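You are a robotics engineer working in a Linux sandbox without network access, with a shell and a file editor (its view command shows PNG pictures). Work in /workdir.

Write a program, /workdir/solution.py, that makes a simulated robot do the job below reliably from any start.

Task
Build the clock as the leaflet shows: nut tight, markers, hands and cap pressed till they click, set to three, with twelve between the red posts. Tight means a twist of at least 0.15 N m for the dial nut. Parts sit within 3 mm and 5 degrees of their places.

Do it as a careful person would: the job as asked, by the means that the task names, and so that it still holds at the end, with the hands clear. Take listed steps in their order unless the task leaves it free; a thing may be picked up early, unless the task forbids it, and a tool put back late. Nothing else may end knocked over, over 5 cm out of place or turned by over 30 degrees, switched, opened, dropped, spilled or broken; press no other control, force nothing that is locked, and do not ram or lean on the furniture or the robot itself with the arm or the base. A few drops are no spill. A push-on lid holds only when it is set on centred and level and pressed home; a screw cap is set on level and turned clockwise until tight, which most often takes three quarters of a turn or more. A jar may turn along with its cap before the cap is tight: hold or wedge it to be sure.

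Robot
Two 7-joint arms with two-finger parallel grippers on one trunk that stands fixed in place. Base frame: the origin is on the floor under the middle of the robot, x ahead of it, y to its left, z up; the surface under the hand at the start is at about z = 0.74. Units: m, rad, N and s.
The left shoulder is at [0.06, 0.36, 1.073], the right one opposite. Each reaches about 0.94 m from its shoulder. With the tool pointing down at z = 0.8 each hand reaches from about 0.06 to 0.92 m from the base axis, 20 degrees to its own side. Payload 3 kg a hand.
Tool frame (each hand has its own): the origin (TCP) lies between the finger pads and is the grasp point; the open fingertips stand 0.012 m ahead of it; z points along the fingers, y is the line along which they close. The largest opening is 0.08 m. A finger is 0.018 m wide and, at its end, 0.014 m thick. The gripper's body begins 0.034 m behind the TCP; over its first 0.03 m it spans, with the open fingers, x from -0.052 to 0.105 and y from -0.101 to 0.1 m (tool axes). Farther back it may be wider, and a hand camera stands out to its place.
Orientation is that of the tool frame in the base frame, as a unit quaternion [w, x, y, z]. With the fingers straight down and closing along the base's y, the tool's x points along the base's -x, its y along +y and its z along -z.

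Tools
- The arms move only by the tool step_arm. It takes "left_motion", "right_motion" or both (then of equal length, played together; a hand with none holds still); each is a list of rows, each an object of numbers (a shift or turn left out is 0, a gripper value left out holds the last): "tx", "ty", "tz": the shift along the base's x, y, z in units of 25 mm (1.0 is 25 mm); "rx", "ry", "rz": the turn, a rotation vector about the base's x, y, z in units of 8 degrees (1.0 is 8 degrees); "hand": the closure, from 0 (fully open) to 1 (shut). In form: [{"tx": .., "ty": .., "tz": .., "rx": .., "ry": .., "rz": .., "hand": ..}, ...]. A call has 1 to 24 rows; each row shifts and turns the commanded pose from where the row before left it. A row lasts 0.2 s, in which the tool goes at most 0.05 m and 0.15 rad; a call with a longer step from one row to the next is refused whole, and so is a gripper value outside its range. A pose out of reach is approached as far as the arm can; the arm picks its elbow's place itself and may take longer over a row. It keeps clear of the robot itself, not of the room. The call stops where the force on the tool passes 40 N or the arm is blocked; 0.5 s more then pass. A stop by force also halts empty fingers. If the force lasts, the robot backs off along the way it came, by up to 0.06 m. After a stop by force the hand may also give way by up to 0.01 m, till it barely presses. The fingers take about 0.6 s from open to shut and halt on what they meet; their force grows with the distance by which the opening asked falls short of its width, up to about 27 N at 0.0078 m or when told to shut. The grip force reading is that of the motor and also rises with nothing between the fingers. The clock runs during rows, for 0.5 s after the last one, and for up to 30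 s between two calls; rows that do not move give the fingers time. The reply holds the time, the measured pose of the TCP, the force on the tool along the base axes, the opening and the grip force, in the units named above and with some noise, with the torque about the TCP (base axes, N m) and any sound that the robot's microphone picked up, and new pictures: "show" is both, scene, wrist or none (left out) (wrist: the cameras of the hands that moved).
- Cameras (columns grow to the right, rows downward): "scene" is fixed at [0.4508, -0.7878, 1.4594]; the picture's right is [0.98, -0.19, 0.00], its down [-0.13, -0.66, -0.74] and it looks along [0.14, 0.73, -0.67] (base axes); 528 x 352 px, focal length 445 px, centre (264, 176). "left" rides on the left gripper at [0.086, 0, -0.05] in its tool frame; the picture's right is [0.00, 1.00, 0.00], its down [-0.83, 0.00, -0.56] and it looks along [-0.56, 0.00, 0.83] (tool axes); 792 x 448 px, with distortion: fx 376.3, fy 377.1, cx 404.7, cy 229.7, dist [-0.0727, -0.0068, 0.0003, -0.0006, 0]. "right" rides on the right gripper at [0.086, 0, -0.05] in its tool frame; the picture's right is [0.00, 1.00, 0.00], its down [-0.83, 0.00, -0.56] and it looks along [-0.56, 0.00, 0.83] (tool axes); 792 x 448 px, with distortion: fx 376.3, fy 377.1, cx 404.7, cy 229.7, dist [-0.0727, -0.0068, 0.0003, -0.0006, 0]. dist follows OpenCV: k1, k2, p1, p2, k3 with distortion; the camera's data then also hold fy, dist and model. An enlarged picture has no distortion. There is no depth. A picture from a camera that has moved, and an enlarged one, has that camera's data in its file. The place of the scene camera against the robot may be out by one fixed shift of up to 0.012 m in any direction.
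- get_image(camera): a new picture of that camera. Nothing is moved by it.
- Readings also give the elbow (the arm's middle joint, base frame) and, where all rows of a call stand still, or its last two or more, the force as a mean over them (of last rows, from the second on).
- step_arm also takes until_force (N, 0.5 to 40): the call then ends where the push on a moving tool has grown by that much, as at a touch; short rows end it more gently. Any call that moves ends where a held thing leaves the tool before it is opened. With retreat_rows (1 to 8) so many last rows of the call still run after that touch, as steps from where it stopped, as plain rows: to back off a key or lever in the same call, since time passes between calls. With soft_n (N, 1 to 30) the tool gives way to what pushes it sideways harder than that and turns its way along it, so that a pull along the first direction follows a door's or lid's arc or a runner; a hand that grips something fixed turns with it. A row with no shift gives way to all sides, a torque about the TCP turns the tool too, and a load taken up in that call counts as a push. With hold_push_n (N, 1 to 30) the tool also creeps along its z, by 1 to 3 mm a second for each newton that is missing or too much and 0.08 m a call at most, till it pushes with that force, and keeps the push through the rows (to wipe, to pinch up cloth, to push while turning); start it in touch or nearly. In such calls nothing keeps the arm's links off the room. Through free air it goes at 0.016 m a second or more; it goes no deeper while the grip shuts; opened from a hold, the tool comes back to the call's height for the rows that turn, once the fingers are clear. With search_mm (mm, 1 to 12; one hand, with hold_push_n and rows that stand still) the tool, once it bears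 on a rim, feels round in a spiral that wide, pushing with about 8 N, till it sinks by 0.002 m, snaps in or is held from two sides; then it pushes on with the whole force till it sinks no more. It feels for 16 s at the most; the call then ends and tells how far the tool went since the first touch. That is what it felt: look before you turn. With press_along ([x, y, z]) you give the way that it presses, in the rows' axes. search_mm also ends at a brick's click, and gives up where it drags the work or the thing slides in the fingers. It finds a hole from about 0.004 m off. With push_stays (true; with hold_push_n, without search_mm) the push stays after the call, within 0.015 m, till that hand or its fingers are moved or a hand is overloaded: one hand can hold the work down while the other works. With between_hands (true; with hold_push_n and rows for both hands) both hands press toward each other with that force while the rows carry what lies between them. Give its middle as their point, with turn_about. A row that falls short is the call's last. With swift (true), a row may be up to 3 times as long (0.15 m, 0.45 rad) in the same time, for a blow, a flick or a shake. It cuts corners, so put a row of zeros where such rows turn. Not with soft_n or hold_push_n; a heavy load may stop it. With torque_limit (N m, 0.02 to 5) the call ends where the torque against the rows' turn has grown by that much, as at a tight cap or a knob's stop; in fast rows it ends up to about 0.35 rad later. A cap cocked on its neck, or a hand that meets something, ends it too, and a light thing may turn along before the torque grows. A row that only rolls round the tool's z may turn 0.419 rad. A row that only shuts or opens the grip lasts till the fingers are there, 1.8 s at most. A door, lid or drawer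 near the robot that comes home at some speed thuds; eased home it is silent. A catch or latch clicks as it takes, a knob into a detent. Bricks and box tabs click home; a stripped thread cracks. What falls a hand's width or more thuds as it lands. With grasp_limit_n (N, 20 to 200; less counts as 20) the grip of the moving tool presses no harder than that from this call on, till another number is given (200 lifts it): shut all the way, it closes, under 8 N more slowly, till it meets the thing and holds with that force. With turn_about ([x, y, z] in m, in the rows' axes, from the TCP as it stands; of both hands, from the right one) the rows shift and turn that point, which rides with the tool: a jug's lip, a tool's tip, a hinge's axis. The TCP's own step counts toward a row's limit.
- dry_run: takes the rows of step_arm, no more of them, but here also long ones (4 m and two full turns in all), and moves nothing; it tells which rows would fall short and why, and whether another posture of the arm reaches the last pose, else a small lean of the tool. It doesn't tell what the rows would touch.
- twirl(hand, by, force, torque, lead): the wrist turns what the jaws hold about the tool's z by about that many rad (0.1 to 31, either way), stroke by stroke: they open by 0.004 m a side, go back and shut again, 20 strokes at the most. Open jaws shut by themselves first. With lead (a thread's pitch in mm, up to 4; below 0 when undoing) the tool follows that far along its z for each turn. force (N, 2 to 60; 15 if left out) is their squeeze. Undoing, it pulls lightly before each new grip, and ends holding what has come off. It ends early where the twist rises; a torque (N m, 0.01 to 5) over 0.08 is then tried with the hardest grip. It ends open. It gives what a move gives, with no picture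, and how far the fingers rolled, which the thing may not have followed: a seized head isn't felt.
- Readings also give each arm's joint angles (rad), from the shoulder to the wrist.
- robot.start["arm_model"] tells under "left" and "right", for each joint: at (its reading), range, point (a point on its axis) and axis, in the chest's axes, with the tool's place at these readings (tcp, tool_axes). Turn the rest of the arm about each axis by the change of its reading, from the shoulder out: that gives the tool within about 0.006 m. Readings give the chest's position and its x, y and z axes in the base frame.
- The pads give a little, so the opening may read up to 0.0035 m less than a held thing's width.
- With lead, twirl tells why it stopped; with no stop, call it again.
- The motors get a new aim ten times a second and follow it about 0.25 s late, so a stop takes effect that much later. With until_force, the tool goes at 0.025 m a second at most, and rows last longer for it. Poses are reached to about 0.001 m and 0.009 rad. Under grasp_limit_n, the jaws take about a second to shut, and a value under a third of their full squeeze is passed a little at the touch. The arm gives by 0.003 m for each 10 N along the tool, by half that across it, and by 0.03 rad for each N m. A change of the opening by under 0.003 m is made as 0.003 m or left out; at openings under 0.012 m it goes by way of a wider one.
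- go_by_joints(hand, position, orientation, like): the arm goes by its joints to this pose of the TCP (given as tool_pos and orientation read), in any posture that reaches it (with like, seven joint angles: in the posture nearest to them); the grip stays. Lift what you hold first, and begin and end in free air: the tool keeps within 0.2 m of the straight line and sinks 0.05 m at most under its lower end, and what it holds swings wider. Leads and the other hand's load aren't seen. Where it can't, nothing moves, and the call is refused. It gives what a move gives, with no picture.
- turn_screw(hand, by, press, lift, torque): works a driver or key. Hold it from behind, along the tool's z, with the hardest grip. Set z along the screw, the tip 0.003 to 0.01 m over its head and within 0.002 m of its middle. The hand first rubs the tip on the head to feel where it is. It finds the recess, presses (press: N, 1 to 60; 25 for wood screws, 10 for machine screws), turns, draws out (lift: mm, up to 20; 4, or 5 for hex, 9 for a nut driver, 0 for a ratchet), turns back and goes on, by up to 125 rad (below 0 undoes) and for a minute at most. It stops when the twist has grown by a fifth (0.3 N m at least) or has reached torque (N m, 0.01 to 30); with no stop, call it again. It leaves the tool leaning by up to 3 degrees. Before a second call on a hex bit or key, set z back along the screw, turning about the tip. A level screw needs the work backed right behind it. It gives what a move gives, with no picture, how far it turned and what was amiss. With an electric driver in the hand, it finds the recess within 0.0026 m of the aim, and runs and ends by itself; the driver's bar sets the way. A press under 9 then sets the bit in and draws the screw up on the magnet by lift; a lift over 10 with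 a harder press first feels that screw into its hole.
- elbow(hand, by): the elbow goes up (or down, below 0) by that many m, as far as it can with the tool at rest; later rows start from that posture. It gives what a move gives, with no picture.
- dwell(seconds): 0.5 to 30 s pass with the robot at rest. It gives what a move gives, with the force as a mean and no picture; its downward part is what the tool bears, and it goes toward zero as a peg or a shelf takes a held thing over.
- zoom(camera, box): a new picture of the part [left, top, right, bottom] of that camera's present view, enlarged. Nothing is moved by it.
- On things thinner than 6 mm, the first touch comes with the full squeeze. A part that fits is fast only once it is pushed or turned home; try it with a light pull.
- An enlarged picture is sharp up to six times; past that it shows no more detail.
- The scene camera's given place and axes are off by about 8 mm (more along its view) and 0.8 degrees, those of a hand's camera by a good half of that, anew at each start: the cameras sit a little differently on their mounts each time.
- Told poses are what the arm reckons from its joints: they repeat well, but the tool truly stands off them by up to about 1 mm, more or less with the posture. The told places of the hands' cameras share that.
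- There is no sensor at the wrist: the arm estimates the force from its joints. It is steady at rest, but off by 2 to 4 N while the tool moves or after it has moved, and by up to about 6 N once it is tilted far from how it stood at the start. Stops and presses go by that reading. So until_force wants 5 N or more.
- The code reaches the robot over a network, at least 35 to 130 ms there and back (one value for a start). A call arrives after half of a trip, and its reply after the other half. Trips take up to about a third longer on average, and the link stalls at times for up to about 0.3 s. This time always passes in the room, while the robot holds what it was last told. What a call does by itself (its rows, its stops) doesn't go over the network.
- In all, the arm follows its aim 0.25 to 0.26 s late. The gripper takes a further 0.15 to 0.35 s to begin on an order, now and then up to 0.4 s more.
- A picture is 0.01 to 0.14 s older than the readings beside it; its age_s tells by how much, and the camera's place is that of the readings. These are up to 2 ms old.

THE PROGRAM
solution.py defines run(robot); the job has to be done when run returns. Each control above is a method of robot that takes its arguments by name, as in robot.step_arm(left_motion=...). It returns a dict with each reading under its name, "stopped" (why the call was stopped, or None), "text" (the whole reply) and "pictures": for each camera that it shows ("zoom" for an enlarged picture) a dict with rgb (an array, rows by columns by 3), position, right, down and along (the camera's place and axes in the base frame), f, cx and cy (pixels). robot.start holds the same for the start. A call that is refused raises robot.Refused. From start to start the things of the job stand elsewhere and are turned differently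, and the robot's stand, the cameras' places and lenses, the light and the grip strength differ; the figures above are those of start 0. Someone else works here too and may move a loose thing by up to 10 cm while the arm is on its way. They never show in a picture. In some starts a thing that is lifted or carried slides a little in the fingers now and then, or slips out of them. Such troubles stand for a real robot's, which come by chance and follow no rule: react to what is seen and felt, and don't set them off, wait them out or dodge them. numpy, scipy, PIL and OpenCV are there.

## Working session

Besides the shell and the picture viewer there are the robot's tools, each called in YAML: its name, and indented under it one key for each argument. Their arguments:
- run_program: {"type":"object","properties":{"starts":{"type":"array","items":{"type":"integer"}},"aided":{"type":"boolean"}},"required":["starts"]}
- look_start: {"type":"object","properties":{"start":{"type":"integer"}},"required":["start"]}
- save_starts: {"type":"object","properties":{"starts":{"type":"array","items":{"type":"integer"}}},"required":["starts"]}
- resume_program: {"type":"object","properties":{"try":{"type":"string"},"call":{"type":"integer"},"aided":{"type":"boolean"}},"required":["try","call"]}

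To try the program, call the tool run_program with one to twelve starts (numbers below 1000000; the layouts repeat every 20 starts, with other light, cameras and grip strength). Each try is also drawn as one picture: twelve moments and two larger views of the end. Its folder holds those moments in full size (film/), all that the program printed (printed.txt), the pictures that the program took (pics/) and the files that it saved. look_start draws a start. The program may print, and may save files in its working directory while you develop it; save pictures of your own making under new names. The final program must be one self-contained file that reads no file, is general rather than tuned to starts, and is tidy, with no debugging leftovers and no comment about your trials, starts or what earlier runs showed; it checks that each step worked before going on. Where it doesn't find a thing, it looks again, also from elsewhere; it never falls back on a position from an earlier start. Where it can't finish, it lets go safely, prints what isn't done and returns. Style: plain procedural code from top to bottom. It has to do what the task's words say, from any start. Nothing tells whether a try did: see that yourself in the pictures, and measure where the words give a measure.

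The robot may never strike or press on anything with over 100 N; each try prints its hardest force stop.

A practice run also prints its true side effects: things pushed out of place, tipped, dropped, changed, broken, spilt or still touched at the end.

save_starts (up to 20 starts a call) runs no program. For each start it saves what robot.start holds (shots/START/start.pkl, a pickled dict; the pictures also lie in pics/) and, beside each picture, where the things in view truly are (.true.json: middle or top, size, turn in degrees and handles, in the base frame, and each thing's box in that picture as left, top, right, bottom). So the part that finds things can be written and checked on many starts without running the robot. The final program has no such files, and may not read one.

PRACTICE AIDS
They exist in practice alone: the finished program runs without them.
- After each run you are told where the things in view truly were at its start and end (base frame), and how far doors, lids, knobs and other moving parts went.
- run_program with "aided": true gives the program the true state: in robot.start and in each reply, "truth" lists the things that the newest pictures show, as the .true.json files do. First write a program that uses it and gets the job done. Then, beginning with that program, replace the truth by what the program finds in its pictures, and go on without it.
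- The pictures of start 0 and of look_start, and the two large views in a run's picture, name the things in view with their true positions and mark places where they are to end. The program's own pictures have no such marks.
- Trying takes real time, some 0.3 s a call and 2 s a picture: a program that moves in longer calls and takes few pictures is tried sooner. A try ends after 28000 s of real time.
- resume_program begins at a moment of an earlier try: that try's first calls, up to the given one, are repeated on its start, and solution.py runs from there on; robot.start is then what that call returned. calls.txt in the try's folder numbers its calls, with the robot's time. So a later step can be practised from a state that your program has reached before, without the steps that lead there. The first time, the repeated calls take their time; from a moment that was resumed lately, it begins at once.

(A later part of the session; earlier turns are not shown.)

View /workdir/tmp/a.png

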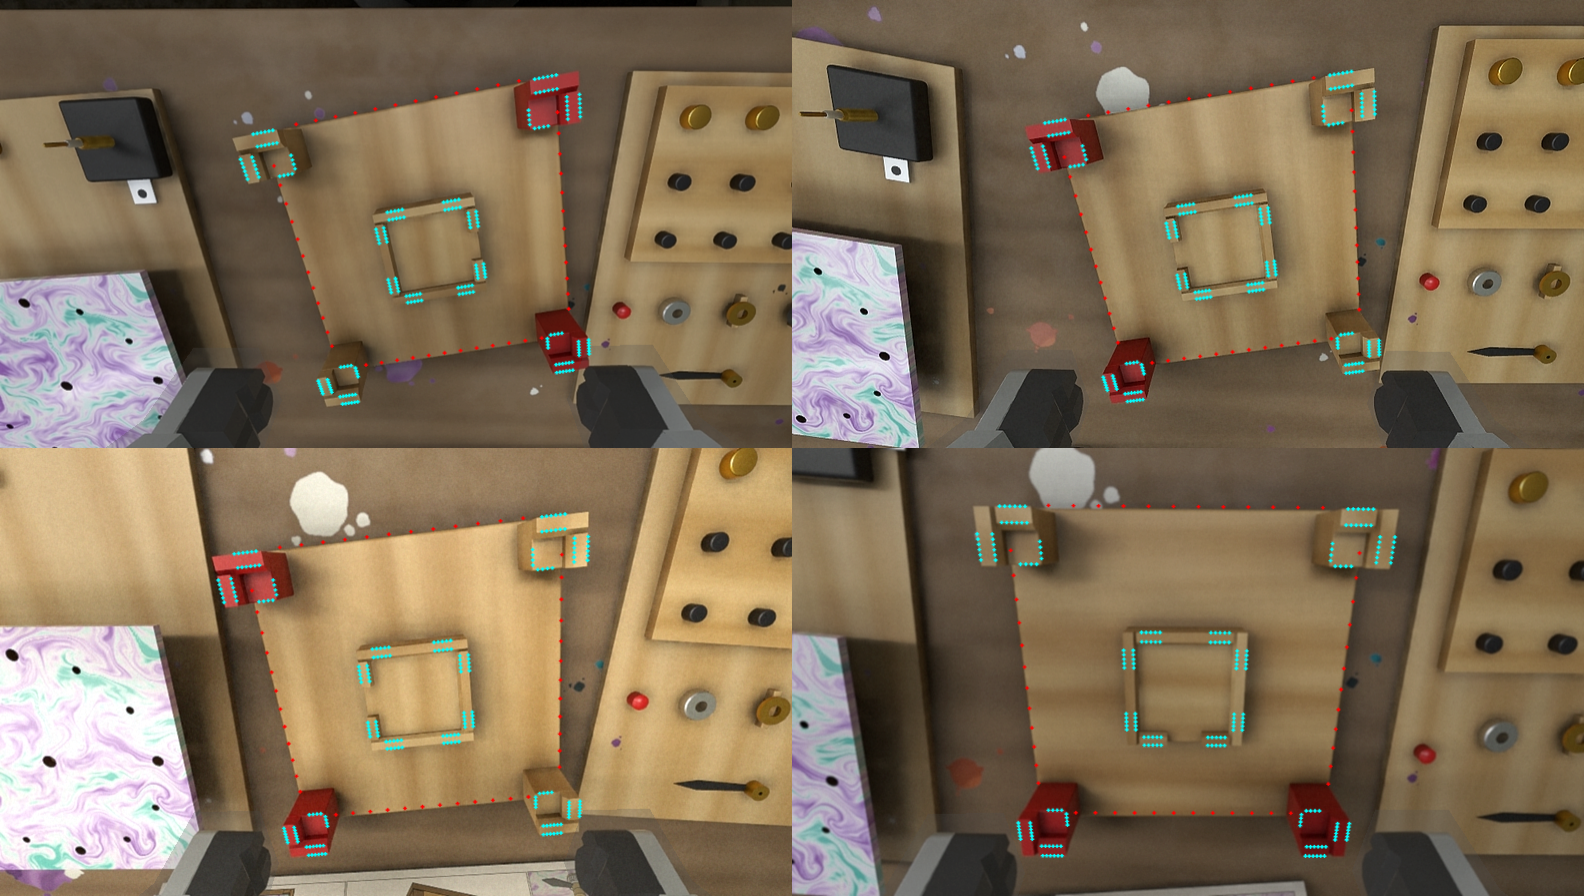

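```bash
cd /workdir; ls; wc -l dev/p*.py; cat dev/p1_base.py dev/p2_vision.py
```

```text
__pycache__
dev
dev_ctx2
dev_ctx4
dev_ctx6
dev_ctx7
dev_ctx8
dev_ctx9
pics
runs
shots
solution.py
start0
tmp
   416 dev/p1_base.py
   338 dev/p2_vision.py
   257 dev/p3_find.py
   192 dev/p4_handle.py
   140 dev/p5_movement.py
   362 dev/p6_parts.py
   320 dev/p6b_mount.py
   199 dev/p7_panel.py
    96 dev/p9_run.py
  2320 total
"""Builds the clock in the leaflet's order: movement, rubber washer, panel, brass washer, nut, markers, hands, cap."""
from functools import partial
from itertools import dropwhile, permutations
from types import SimpleNamespace

import cv2
import numpy as np
from scipy.ndimage import gaussian_filter1d, maximum_filter
from scipy.optimize import least_squares
from scipy.spatial.transform import Rotation

MM = 0.001
DEG = np.pi / 180
UP = np.array([0.0, 0.0, 1.0])
HANDS = ("left", "right")

# The robot. A tool pose is (x, y, z, yaw, lean about x, lean about y); yaw 0 has the camera toward the robot.
SIDE = {"left": 1, "right": -1}
TOOL_DOWN = np.diag([-1.0, 1.0, -1.0])
FULL_OPENING, LEAST_OPENING = 80 * MM, 0.6 * MM  # under the least, nothing is between the jaws
FINGERTIP = 12 * MM
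HAND_POINTS = MM * np.array(  # in the tool's frame: its body, the box on its back, the camera and the wrist
    [(x, y, -34) for x in (-20, 0, 20) for y in np.linspace(-101, 101, 15)]
    + [(x, y, z) for x in (-52, -36) for y in (-30, 0, 30) for z in (-45, -65, -85)]
    + [(x, y, -46) for x in (72, 88, 105) for y in (-14, 14)]
    + [(x, y, z) for x in (-50, 50) for y in (-40, 0, 40) for z in (-105, -135, -165)])
TABLE_Z = 0.74
WORK_AREA = ((0.2, -0.75), (0.95, 0.6))  # the corners of the area in which things are looked for

# The kit. Heights are above the table unless a name says otherwise.
BOARD = 9 * MM
CASE_HALF, CASE_HEIGHT = 27.5 * MM, 16.5 * MM
SHAFT = ((4 * MM, 36.8 * MM), (2.35 * MM, 46 * MM), (1.35 * MM, 60 * MM))  # radius, top above the case's foot
HANGER = (46.5 * MM, 8.5 * MM, 2 * MM)  # reach from the shaft, half width, height above the case's foot
POCKET_FLOOR, POCKET_TOP, SEAT, GUIDE_TOP = 34.5 * MM, 39.6 * MM, 54 * MM, 63.5 * MM
POST = (74.2 * MM, 101 * MM)
PANEL_HALF, PANEL_THICKNESS, PANEL_ON_BLOCK = 90 * MM, 6 * MM, 55 * MM
HOLE_CIRCLE = 73 * MM
CLOCK_STEPS = MM * np.array([(103, 64), (82, 70), (67, 86), (14, 100)])  # half widths and heights that enclose the clock
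NUT_PITCH, NUT_TWIST = 1 * MM, 0.24  # the twist in N m, with a margin over the 0.15 asked for
HOLE_RADIUS = {"large marker": 3.85 * MM, "small marker": 2.62 * MM, "shaft": 4.5 * MM}
SEATS = {"rubber washer": CASE_HEIGHT, "brass washer": 26.3 * MM, "dial nut": 28.3 * MM,  # above the case's foot
         "hour hand": 39.6 * MM, "minute hand": 48.2 * MM, "cap": 56.2 * MM}
HOURS = {"hour hand": 3, "minute hand": 12}
UNDER = {"hour hand": "dial nut", "minute hand": "hour hand", "cap": "minute hand"}


def round_part(radius, height, top, grip, tint, bore=0.0, bevel=0.0, dome=0.0, pin=(0, 0), blade=()):
    """Sizes in millimetres. top is the height of its top where it is laid out, grip how far the fingertips reach below that."""
    return SimpleNamespace(radius=radius * MM, height=height * MM, top=top * MM, grip=grip * MM, tint=tint,
                           bore=bore * MM, bevel=bevel * MM, dome=dome * MM, pin_radius=pin[0] * MM,
                           pin=pin[1] * MM, blade=np.array(blade) * MM)


PARTS = {
    "rubber washer": round_part(13, 4, 20, 4.5, "dark", bore=4.4),
    "brass washer": round_part(11, 2, 18, 3.2, "gold", bore=4.4),
    "dial nut": round_part(11.4, 9, 18, 7.8, "grey", bore=4.3, bevel=0.75),
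    "large marker": round_part(8, 9, 28, 7.8, "gold", bevel=0.8, pin=(3.7, 5)),
    "small marker": round_part(6, 9, 28, 7.8, "dark", bevel=0.8, pin=(2.45, 5)),
    "hour hand": round_part(7, 8, 17, 6.8, "gold", bore=2.6, blade=((12, 3.8), (32.2, 6.5), (45.3, 0.3))),
    "minute hand": round_part(7, 8, 17, 6.8, "gold", bore=1.6, blade=((12, 3), (46, 4.5), (64.8, 0.3))),
    "cap": round_part(6, 9, 18, 7.5, "red", dome=3),
}

W = SimpleNamespace()  # the robot and what is known so far


class Trouble(Exception):
    """A step did not go as planned."""


# ---------------------------------------------------------------- frames

def frame(position=(0, 0, 0), rotation=np.eye(3)):
    result = np.eye(4)
    result[:3, :3], result[:3, 3] = rotation, position
    return result


def turn(vector):
    return Rotation.from_rotvec(vector).as_matrix()


def turn_vector(rotation):
    return Rotation.from_matrix(rotation).as_rotvec()


def upright(position, yaw=0.0):
    return frame(position, turn(yaw * UP))


def nudge(x):
    """The frame for three shifts and a rotation vector."""
    return frame(x[:3], turn(x[3:6]))


def place(pose, points):
    return np.asarray(points, float) @ pose[:3, :3].T + pose[:3, 3]


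def inverse(pose):
    return np.linalg.inv(pose)


def heading(angle):
    return np.stack([np.cos(angle), np.sin(angle), np.zeros_like(angle)], -1)


def bearing(vector):
    return np.arctan2(vector[1], vector[0])


def lean_of(pose):
    return np.arccos(np.clip(pose[2, 2], -1, 1))


def tipped(pose, vector, pivot):
    """A pose turned by a rotation vector about one of its own points."""
    point = place(pose, pivot)
    return frame(point, turn(vector)) @ frame(-point) @ pose


def wrap(angle, period=2 * np.pi):
    return (angle + period / 2) % period - period / 2


def unit(vectors):
    return vectors / np.linalg.norm(vectors, axis=-1, keepdims=True)


def apart(a, b):
    """Level distance between two points."""
    return float(np.hypot(a[0] - b[0], a[1] - b[1]))


def tool_frame(pose):
    return frame(pose[:3], turn([pose[4], pose[5], 0]) @ turn(pose[3] * UP) @ TOOL_DOWN)


def tool_pose(tool, near_yaw):
    """The inverse of tool_frame, with the yaw that lies nearest to near_yaw."""
    axis = np.cross(UP, -tool[:3, 2])
    lean = axis / np.sinc(np.arccos(np.clip(-tool[2, 2], -1, 1)) / np.pi)
    yaw = bearing((turn(-lean) @ tool[:3, :3] @ TOOL_DOWN)[:, 0])
    return np.r_[tool[:3, 3], near_yaw + wrap(yaw - near_yaw), lean[:2]]


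def pose_at(position, yaw=0.0, pitch=0.0):
    """A tool pose; a pitch above zero makes the camera look more steeply down."""
    return np.r_[position, yaw, pitch * heading(yaw + np.pi / 2)[:2]]


def shifted(pose, shift):
    return pose + np.r_[shift, 0, 0, 0]


def raised(pose, by):
    return shifted(pose, by * UP)


# ---------------------------------------------------------------- moving

def listen(reply):
    """Follows by ear whether the part in work has clicked home or popped out again, and passes on any touch of the arm."""
    for line in reply["text"].splitlines():
        if "leant on" in line:
            print(f"Warning: {line}")
        for word in line.replace(",", " ").split() if line.startswith("heard") else ():
            W.clicked = {"snap": True, "click": True, "pop": False}.get(word, W.clicked)
    return reply


def note(reply):
    """Keeps a reply, and notices in it when a held thing has slipped. Low down, jaws that stay apart may be on the shaft."""
    before, held, W.reply, W.settled = W.reply, W.held, listen(reply), False
    if held is None or opening(held.hand) > held.least:
        return reply
    W.reply = listen(W.robot.dwell(seconds=1))
    position = reading(held.hand, "tool_pos")
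    if opening(held.hand) > LEAST_OPENING and position[2] > W.table + CLOCK_STEPS[-1][1] + FINGERTIP:
        held.least, held.spoiled = LEAST_OPENING, True
        raise Trouble(f"the {held.name} has shifted in the fingers")
    W.held, W.lost = None, (position + before[held.hand + "_tool_pos"]) / 2
    raise Trouble(f"the {held.name} slipped out of the fingers")


def reading(hand, name):
    return np.array(W.reply[f"{hand}_{name}"])


def tool_now(hand):
    w, x, y, z = reading(hand, "orientation")
    return frame(reading(hand, "tool_pos"), Rotation.from_quat([x, y, z, w]).as_matrix())


def pose_now(hand):
    return tool_pose(tool_now(hand), W.aim[hand][3])


def opening(hand):
    return float(reading(hand, "grip_width"))


def row(shift=np.zeros(3), spin=np.zeros(3)):
    values = np.r_[np.asarray(shift) / (25 * MM), np.asarray(spin) / (8 * DEG)]
    return dict(zip(("tx", "ty", "tz", "rx", "ry", "rz"), map(float, values)))


def play(paths, **options):
    """Runs the hands through lists of tool poses, one row each. Returns why it was stopped, or None."""
    count = len(next(iter(paths.values())))
    for first in range(0, count, 24):
        motions = {}
        for hand, path in paths.items():
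            tools = [tool_frame(pose) for pose in [W.aim[hand], *path[first:first + 24]]]
            motions[hand + "_motion"] = [row(b[:3, 3] - a[:3, 3], turn_vector(b[:3, :3] @ a[:3, :3].T))
                                         for a, b in zip(tools, tools[1:])]
        stopped = note(W.robot.step_arm(**motions, **options))["stopped"]
        for hand, path in paths.items():
            done = path[first:first + 24]
            W.aim[hand] = np.array(done[len(done) // 2 if stopped else -1])
            if stopped:
                W.aim[hand] = pose_now(hand)
        if stopped:
            return stopped
    return None


def lines(goals, speed):
    """Straight paths from the present aims to the goals, all with the same number of rows."""
    steps = 1
    for hand, goal in goals.items():
        change = goal - W.aim[hand]
        steps = max(steps, np.linalg.norm(change[:3]) / (0.2 * speed),
                    (abs(change[3]) + np.linalg.norm(change[4:])) / 0.14)
    return {hand: list(np.linspace(W.aim[hand], goal, int(np.ceil(steps)) + 1)[1:]) for hand, goal in goals.items()}


def move_hands(goals, speed=0.2):
    """A move through free air. The arm lands up to half a millimetre off its aim, so the aim is averaged."""
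    stopped = play(lines(goals, speed))
    if stopped:
        raise Trouble(f"a move was stopped: {stopped}")
    for hand, goal in goals.items():
        error = pose_now(hand) - goal
        if np.linalg.norm(error[:3]) > 6 * MM:
            W.aim[hand] = goal + error
            raise Trouble(f"the {hand} hand fell short of its goal")
        W.aim[hand] = goal + 0.3 * error


def move(hand, goal, speed=0.2):
    move_hands({hand: goal}, speed)


def lift(hand, by, speed=0.1):
    """Straight up from a touch or a press, after which the aim is no longer known."""
    play(lines({hand: raised(W.aim[hand], by)}, speed))
    W.aim[hand] = pose_now(hand)


def set_jaws(hand, width, force=200):
    """A stop by force halts the fingers, so the order is then given again."""
    closure = float(np.clip(1 - width / FULL_OPENING, 0, 1))
    for _ in range(3):
        if not note(W.robot.step_arm(**{hand + "_motion": [{"hand": closure}]}, grasp_limit_n=force))["stopped"]:
            return
        W.aim[hand] = pose_now(hand)


def rest(seconds=0.5):
    note(W.robot.dwell(seconds=seconds))
    W.settled = True


def shoulder(hand):
    return np.array([0.06, 0.36 * SIDE[hand], 1.073])


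def azimuth(hand, pose):
    return bearing(pose[:3] - shoulder(hand))


def follow_wrist(hand):
    """Takes up the tool's pose after the arm has gone its own way."""
    W.aim[hand][3] = SIDE[hand] * reading(hand, "joint angles")[6] + azimuth(hand, W.aim[hand])
    W.aim[hand] = pose_now(hand)


def spare_reach(hand, pose):
    """How much farther the arm could stretch at this tool pose."""
    axis = tool_frame(pose)[:3, 2]
    offset = pose[:3] - 0.207 * axis - shoulder(hand)
    along = offset @ axis
    return 0.719 - np.hypot(along, np.linalg.norm(offset - along * axis) - 0.088)


def cramped(hand, pose, margin=0.0):
    """By how much the wrist is too near the shoulder at this tool pose. The elbow then cannot fold and swings outward."""
    return max(0.0, 0.31 + margin - apart(pose[:3] - 0.207 * tool_frame(pose)[:3, 2], shoulder(hand)))


def roomy(hand, pose):
    """The tool pose shifted away from the shoulder as far as the elbow needs."""
    return shifted(pose, cramped(hand, pose) * heading(azimuth(hand, pose)))


def spare_roll(hand, pose):
    """How far the last wrist joint stays from its stops at this tool pose."""
    roll = SIDE[hand] * (pose[3] - azimuth(hand, pose))
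    return min(119 * DEG - roll, roll + 209 * DEG)


# ---------------------------------------------------------------- cameras

def told_camera(picture):
    axes = np.array([picture["right"], picture["down"], picture["along"]]).T
    return frame(picture["position"], Rotation.from_matrix(axes).as_matrix())


def project(view, points):
    seen = (np.asarray(points) - view.camera[:3, 3]) @ view.camera[:3, :3]
    return seen[..., :2] / np.maximum(seen[..., 2:], 1e-3) * view.f + view.centre


def on_level(view, pixels, z):
    """Where the rays through these pixels meet the height z."""
    slopes = (np.asarray(pixels) - view.centre) / view.f
    rays = np.concatenate([slopes, np.ones_like(slopes[..., :1])], -1) @ view.camera[:3, :3].T
    return view.camera[:3, 3] + rays * (z - view.camera[2, 3]) / rays[..., 2:]


def hide(view, corners):
    """Marks the part of a view that a convex body with these corners covers."""
    hull = cv2.convexHull(np.clip(project(view, corners), -2e4, 2e4).astype(np.int32))
    cv2.fillConvexPoly(view.clear, hull, 0)


def make_view(hand, picture, rgb, f, centre, clear):
    """A picture with its calibrated camera, the tool's frame at that moment and the fingers masked."""
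    tool = frame(reading(hand, "tool_pos"), (told_camera(picture) @ inverse(W.told_mount[hand]))[:3, :3])
    view = SimpleNamespace(hand=hand, shade=np.log(rgb.astype(np.float32) + 16), clear=clear, fields={},
                           f=f, centre=np.array(centre), tool=tool, camera=tool @ W.mount[hand])
    half, margin = opening(hand) / 2, W.mount_doubt[hand]
    for side in (-1, 1):
        for sections in (((0.012, 0, 0.014), (-0.006, 0, 0.014)), ((-0.006, 0.005, 0.014), (-0.03, 0.013, 0.03))):
            hide(view, place(tool, [(x * (0.0095 + margin), side * (half + y), z + margin) for x in (-1, 1)
                                    for z, inner, outer in sections for y in (inner - margin / 4, outer + margin)]))
    return view


def enlarge(hand, box):
    if not W.settled:
        rest()
    return listen(W.robot.zoom(camera=hand, box=[float(edge) for edge in box]))["pictures"]["zoom"]


def close_view(hand, points, margin):
    """An enlarged picture that holds these points with a margin around them."""
    lens = W.lens[hand]
    seen = place(inverse(tool_now(hand) @ W.mount[hand]), np.atleast_2d(points))
    slopes = seen[:, :2] / seen[:, 2:]
    square = (slopes ** 2).sum(1, keepdims=True).clip(0, 2)
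    pixels = slopes * (1 + lens.k1 * square + lens.k2 * square ** 2) * lens.f + lens.centre
    spread = margin * lens.f / seen[:, 2:] * np.sqrt(1 + square)
    low, high = (pixels - spread).min(0), (pixels + spread).max(0)
    size = lens.size * np.clip(((high - low) / lens.size).max(), 1 / 6, 1)
    corner = np.clip((low + high - size) / 2, 0, lens.size - size)
< truncated lines 396-479 >
...rt.dome else part.bevel
    least = np.arccos(part.radius / curve) if part.dome else 0.0
    edges = ring(1, 0)
    slopes = np.arctan(-(edges[:, :3] @ eye) / (eye[2] + 1e-9))
    normals = np.maximum(slopes, least)[:, None]
    edges[:, :3] *= part.radius + curve * (np.cos(normals) - np.cos(least))
    edges[:, 2:3] = part.dome + curve * (np.sin(normals) - 1)
    return edges[slopes > 0]


def round_outline(part, eye):
    """A disc, ring, marker, cap or hub with the middle of its top at the origin, seen from any side."""
    above, below = eye[2] > 0, eye[2] < -part.height
    foot = ring(part.radius, -part.height)
    edges = [foot[facing(foot, eye) != below]]
    if part.bore and above:
        edges += [ring(part.bore, 0, 32), ring(part.radius - part.bevel, 0)]
    else:
        edges += [flanks(part.radius, -part.height, -part.bevel, eye), rounded_rim(part, eye)]
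    if part.bore and below:
        edges += [ring(part.bore, -part.height, 32)]
    if part.pin:
        end = -part.height - part.pin
        tip = ring(part.pin_radius - MM, end, 12)
        pin = np.vstack([flanks(part.pin_radius, end + MM, -part.height, eye, 4), tip[facing(tip, eye) != (eye[2] < end)]])
        crossings = pin[:, :3] + (eye - pin[:, :3]) * ((part.height + pin[:, 2]) / (pin[:, 2] - eye[2]))[:, None]
        edges.append(pin[below | (np.hypot(*crossings[:, :2].T) > part.radius + 0.5 * MM)])
    if len(part.blade):
        edges.append(blade_outline(part, eye))
    return np.vstack(edges)


def fallen_outline(part, eye):
    """A part without its blade, with the inner edges that tell its top from its foot."""
    edges = [round_outline(without_blade(part), eye)]
    if part.bore:
        return edges[0]
    if eye[2] < -part.height:
        foot = ring(part.radius, -part.height)
        edges += [foot[facing(foot, eye)]] + [ring(SHAFT[-1][0], -part.height, 16)] * bool(part.dome)
    elif eye[2] > 0:
        top = ring(part.radius - part.bevel / 2, -part.bevel / 2)
        edges.append(top[facing(top, eye)])
    if part.pin and eye[2] < -part.height - part.pin:
        base, tip = ring(part.pin_radius, -part.height, 24), ring(part.pin_radius - MM, -part.height - part.pin, 12)
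        edges += [base[facing(base, eye)], tip[facing(tip, eye)]]
    return np.vstack(edges)


def blade_outline(part, eye):
    z = 0.8 * MM - part.height
    return np.vstack([segment((a[0], side * a[1], z), (b[0], side * b[1], z), 12)
                      for a, b in zip(part.blade, part.blade[1:]) for side in (-1, 1)])


def without_blade(part):
    return SimpleNamespace(**{**vars(part), "blade": ()})


def box_silhouette(half, low, high, eye, count, rounding=0.0):
    """The level edges of a square box that stand against the background."""
    edges = []
    for angle in np.arange(4) * np.pi / 2:
        slant = np.arctan2(eye @ heading(angle) - half, eye[2] - high)
        x = half - rounding * (1 - np.cos(slant))
        z = (low + rounding if slant > 0 else high - rounding) - rounding * np.sin(slant)
        edges.append(carried(upright((0, 0, 0), angle), segment((x, -0.9 * half, z), (x, 0.9 * half, z), count)))
    return np.vstack(edges)


def shaft_outline(eye, above=0.0):
    """The movement's bush, tube and spindle above a height, with the origin in the middle of the case's foot."""
    edges, low = [], max(above, CASE_HEIGHT)
    for radius, high in SHAFT:
        if high > low + 2 * MM:
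            rim = ring(radius, high, 16)
            edges += [flanks(radius, low + 0.5 * MM, high - MM, eye, 10)]
            edges += [rim[facing(rim, eye) != (high == SHAFT[-1][1])]]
            low = high
    return np.vstack(edges)


def stack_outline(name, eye):
    """The shaft above a part's seat, and the nut or hub just under that seat."""
    edges = [shaft_outline(eye, SEATS[name])]
    if name in UNDER:
        part = PARTS[UNDER[name]]
        top = (SEATS[UNDER[name]] + part.height) * UP
        edges.append(carried(frame(top), np.vstack([ring(part.radius - part.bevel, 0, 32),
                                                    flanks(part.radius, -part.height, 0, eye - top, 10)])))
    return np.vstack(edges)


def case_outline(eye):
    return np.vstack([box_silhouette(CASE_HALF, 0, CASE_HEIGHT, eye, 14, 3.2 * MM), shaft_outline(eye)])


def movement_outline(eye):
    edges = [case_outline(eye)]
    reach, half, z = HANGER
    if eye[0] > -0.6 * eye[2]:
        edges += [segment((reach, -half, z), (reach, half, z))]
        edges += [segment((reach - 10 * MM, y, z), (reach, y, z), 5) for y in (-half, half)]
    return np.vstack(edges)


def hole_places():
    """The twelve marker holes in the panel's frame."""
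    return HOLE_CIRCLE * heading(np.arange(12) * np.pi / 6)


def hole_kind(hour):
    return "small marker" if hour % 3 else "large marker"


def hole_outline(kind, eye):
    return ring(HOLE_RADIUS[kind], 0, 24)


def panel_outline(eye):
    edges = [ring(HOLE_RADIUS[hole_kind(hour)], 0, 12, centre) for hour, centre in enumerate(hole_places())]
    edges.append(ring(HOLE_RADIUS["shaft"], 0, 12))
    edges.append(box_silhouette(PANEL_HALF, -PANEL_THICKNESS, 0, eye, 20))
    return np.vstack(edges)


def dial_outline(eye):
    """The panel's edges, its empty holes and the markers in the others."""
    edges = [box_silhouette(PANEL_HALF, -PANEL_THICKNESS, 0, eye, 20)]
    for hour, centre in enumerate(hole_places()):
        part = PARTS[hole_kind(hour)]
        top = centre + part.height * UP
        edges.append(carried(frame(top), round_outline(part, eye - top))[::3] if hour in W.filled
                     else ring(HOLE_RADIUS[hole_kind(hour)], 0, 20, centre))
    return np.vstack(edges)


def cradle_outline(eye):
    """The tops of the posts' guides, with the pocket's walls or else the dial; the red posts stand toward +x."""
    edges = []
    for angle in np.arange(4) * np.pi / 2:
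        side = []
        for y in (-1, 1):
            side += [segment((x, y * POST[0], GUIDE_TOP), (x, y * 91 * MM, GUIDE_TOP), 6) for x in (93.8 * MM, POST[1])]
            if not W.panel_seated:
                side += [segment((x, y * 12 * MM, POCKET_TOP), (x, y * 28 * MM, POCKET_TOP), 5) for x in (30.4 * MM, 36 * MM)]
                side += [segment((POST[0], y * POST[0], SEAT), (POST[0], y * 88 * MM, SEAT), 4)]
        edges.append(carried(upright((0, 0, 0), angle), np.vstack(side)))
    if W.panel_seated:
        top = (SEAT + PANEL_THICKNESS) * UP
        edges.append(carried(frame(top), dial_outline(eye - top)))
    return np.vstack(edges)


# ---------------------------------------------------------------- matching outlines to pictures

def lookup(image, pixels, outside=0):
    """An image's values at these pixels, without interpolation."""
    x, y = np.rint(pixels[..., 0]).astype(int), np.rint(pixels[..., 1]).astype(int)
    inside = (x >= 0) & (y >= 0) & (x < image.shape[1]) & (y < image.shape[0])
    values = image[y.clip(0, image.shape[0] - 1), x.clip(0, image.shape[1] - 1)]
    return np.where(inside.reshape(inside.shape + (1,) * (image.ndim - 2)), values, outside)


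def edge_field(shade, clear):
    """At each pixel a complex number: its size tells how surely there is an edge, its angle twice the normal's."""
    smooth = cv2.GaussianBlur(shade, (0, 0), 0.8)
    gx, gy = (cv2.Sobel(smooth, -1, *order) / 8 for order in ((1, 0), (0, 1)))
    field = ((gx * gx - gy * gy).sum(2) + 2j * (gx * gy).sum(2)) / ((gx * gx + gy * gy).sum(2) + 0.004)
    return field * cv2.erode(clear, np.ones((5, 5), np.uint8))


def pixels_per_metre(view, point):
    return view.f / max((point - view.camera[:3, 3]) @ view.camera[:3, 2], 0.02)


def traced(view, outline, pose):
    """An outline's points in the room, their pixels and the edge's normals in the picture."""
    edges = carried(pose, outline(place(inverse(pose), view.camera[:3, 3])))
    pixels = project(view, edges[:, :3])
    along = project(view, edges[:, :3] + 0.1 * MM * edges[:, 3:]) - pixels
    return edges[:, :3], pixels, unit(along[:, ::-1] * [1, -1] + 1e-12)


def search(views, outline, poses, span, step, axes=np.eye(3)[:2]):
    """Tries each pose on a grid of shifts along two axes. Returns the best pose and its score, at most 1."""
    ticks = np.arange(-span, span + step / 2, step)
    grid = np.stack(np.meshgrid(ticks, ticks), -1).reshape(-1, 2)
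    best, best_score = poses[0], -1.0
    for pose in poses:
        scores, seen, count = np.zeros(len(grid)), np.zeros(len(grid)), 0
        for view in views:
            shrink = max(1, int(0.8 * step * pixels_per_metre(view, pose[:3, 3]) + 0.5))
            if shrink not in view.fields:
                height, width = np.array(view.clear.shape) // shrink
                shade = view.shade[:height * shrink, :width * shrink].reshape(height, shrink, width, shrink, 3)
                clear = view.clear[shrink // 2::shrink, shrink // 2::shrink][:height, :width]
                view.fields[shrink] = edge_field(shade.mean((1, 3)), np.ascontiguousarray(clear))
            points, pixels, normals = traced(view, outline, pose)
            rates = np.stack([(project(view, points + MM * axis) - pixels) / MM for axis in axes])
            moved = (pixels + np.tensordot(grid, rates, 1) + 0.5) / shrink - 0.5
            field = lookup(view.fields[shrink], moved)
            scores += (field * (normals[:, 0] - 1j * normals[:, 1]) ** 2).real.sum(1)
            seen += (field != 0).sum(1)
            count += len(points)
        scores /= np.maximum(seen, 0.5 * count)
        if scores.max() > best_score:
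            best, best_score = frame(grid[scores.argmax()] @ axes) @ pose, scores.max()
    return best, best_score


def likeness(views, outline, pose):
    """How well the pictures show an outline at this pose, from 0 to 1."""
    return np.mean([search([view], outline, [pose], 0.5 * MM, 0.5 * MM)[1] for view in views])


def nearby_edges(view, pixels, normals, reach):
    """For each pixel: how far along its normal the best edge lies, how sure it is, and whether it is in view."""
    blur = max(0.7, reach / 6)
    step = blur / 2
    offsets = np.arange(-np.ceil(reach / step) - 6, np.ceil(reach / step) + 7) * step
    across = pixels[:, None] + offsets[:, None] * normals[:, None]
    profile = 0
    for sideways in np.array([-2, -1, 0, 1, 2]) * max(1, blur / 2):
        spots = (across + sideways * normals[:, None, ::-1] * [1, -1]).astype(np.float32)
        profile += np.exp(cv2.remap(view.shade, spots[..., 0], spots[..., 1], cv2.INTER_LINEAR, None, cv2.BORDER_REPLICATE))
    profile /= profile.mean(1, keepdims=True)
    slope = np.linalg.norm(gaussian_filter1d(profile, 2, axis=1, order=1, mode="nearest"), axis=2) * 6
    before, at, after = slope[:, 4:-6], slope[:, 5:-5], slope[:, 6:-4]
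    sure = at ** 2 / (at ** 2 + 0.15 ** 2) * ((at >= before) & (at > after))
    rows, best = np.arange(len(pixels)), (sure * np.sqrt(at) * np.exp(-(offsets[5:-5] / reach) ** 2)).argmax(1)
    before, at, after = before[rows, best], at[rows, best], after[rows, best]
    found = offsets[5:-5][best] + step * np.clip(0.5 * (after - before) / (2 * at - before - after + 1e-9), -1, 1)
    return found, sure[rows, best], lookup(view.clear, across[:, 4:-4]).all(1)


def doubts(level=0.0, height=0.0, yaw=0.0, lean=0.0, ray=np.zeros(3), axes=np.eye(3)):
    """Rows of a shift and a turn by which a pose may well be off; ray is one more shift."""
    rows = np.diag([level, level, height, lean, lean, yaw]) @ np.kron(np.eye(2), axes.T)
    return np.vstack([rows, np.r_[ray, 0, 0, 0]])


def along_ray(view, point, length):
    return length * unit(point - view.camera[:3, 3])


def fit(views, outline, pose, doubt, reach=MM, in_view=0.5):
    """Fits an outline to the pictures' edges. Returns the pose and the share of the outline that was seen."""
    fitted, x = pose, np.zeros(len(doubt))
    for narrowing in (1, 1, 0.5, 0.5, 0.3, 0.3):
        rows, misses, sures, count = [], [], [], 0
        for view in views:
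            window = max(2.0, narrowing * reach * pixels_per_metre(view, fitted[:3, 3]))
            points, pixels, normals = traced(view, outline, fitted)
            found, sure, seen = nearby_edges(view, pixels, normals, window)
            shifts = doubt[:, None, :3] + np.cross(doubt[:, None, 3:], points - fitted[:3, 3])
            rates = ((project(view, points + 0.01 * shifts) - pixels) * normals).sum(2).T / 0.01
            tolerance = max(0.7, window / 4)
            rows.append(rates[seen] / tolerance)
            misses.append(found[seen] / tolerance)
            sures.append(sure[seen])
            count += len(points)
        rows, misses, sures = np.vstack(rows), np.concatenate(misses), np.concatenate(sures)
        change = np.zeros(len(doubt))
        for _ in range(6):
            weights = 0.3 * sures / (1 + (misses - rows @ change) ** 2) ** 2
            change = np.linalg.solve(rows.T * weights @ rows + np.eye(len(doubt)), rows.T * weights @ misses - x)
        x += change
        shift, spin = (x @ doubt).reshape(2, 3)
        fitted = frame(pose[:3, 3] + shift, turn(spin) @ pose[:3, :3])
    matched = (sures > 0.3) & (np.abs(misses - rows @ change) < 1.8)
    return fitted, matched.sum() / max(len(matched), in_view * count)


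def plan_view(view, z, step):
    """The picture as seen from above if all lay at the height z, with rows along x and columns along y."""
    height, width = view.clear.shape
    pixels = np.float32([(0, 0), (width, 0), (width, height), (0, height)])
    corners = on_level(view, pixels, z)[:, :2]
    low, high = np.maximum(corners.min(0), WORK_AREA[0]), np.minimum(corners.max(0), WORK_AREA[1])
    warp = cv2.getPerspectiveTransform(pixels, np.float32((corners - low)[:, ::-1] / step))
    size = np.maximum((high - low) / step, 1).astype(int)[::-1].tolist()
    return SimpleNamespace(origin=np.r_[low, z], step=step, shade=cv2.warpPerspective(view.shade, warp, size),
                           clear=cv2.warpPerspective(view.clear, warp, size, flags=cv2.INTER_NEAREST))


def peaks(plan, scores, least, spacing):
    """The points at the local maxima of scores over a plan view that exceed a least score, best first."""
    found = (scores == maximum_filter(scores, spacing)) & (scores > least)
    return plan.origin + plan.step * np.argwhere(found[..., None])[np.argsort(-scores[found])]


def circles(view, z, radius, least=0.3):
    """The middles of level circles of this radius at the height z."""
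    plan = plan_view(view, z, 0.7 * MM)
    field, size = edge_field(plan.shade, plan.clear), radius / plan.step
    ticks = np.arange(-int(size) - 3, int(size) + 4)
    spots = ticks[None] + 1j * ticks[:, None]
    weights = np.exp(-0.5 * (np.abs(spots) - size) ** 2 / 0.6)
    kernel = weights * np.exp(2j * np.angle(spots)) / weights.sum()
    scores = sum(cv2.filter2D(np.float32(part(field)), -1, np.float32(part(kernel))) for part in (np.real, np.imag))
    return peaks(plan, scores, least, 11)
```

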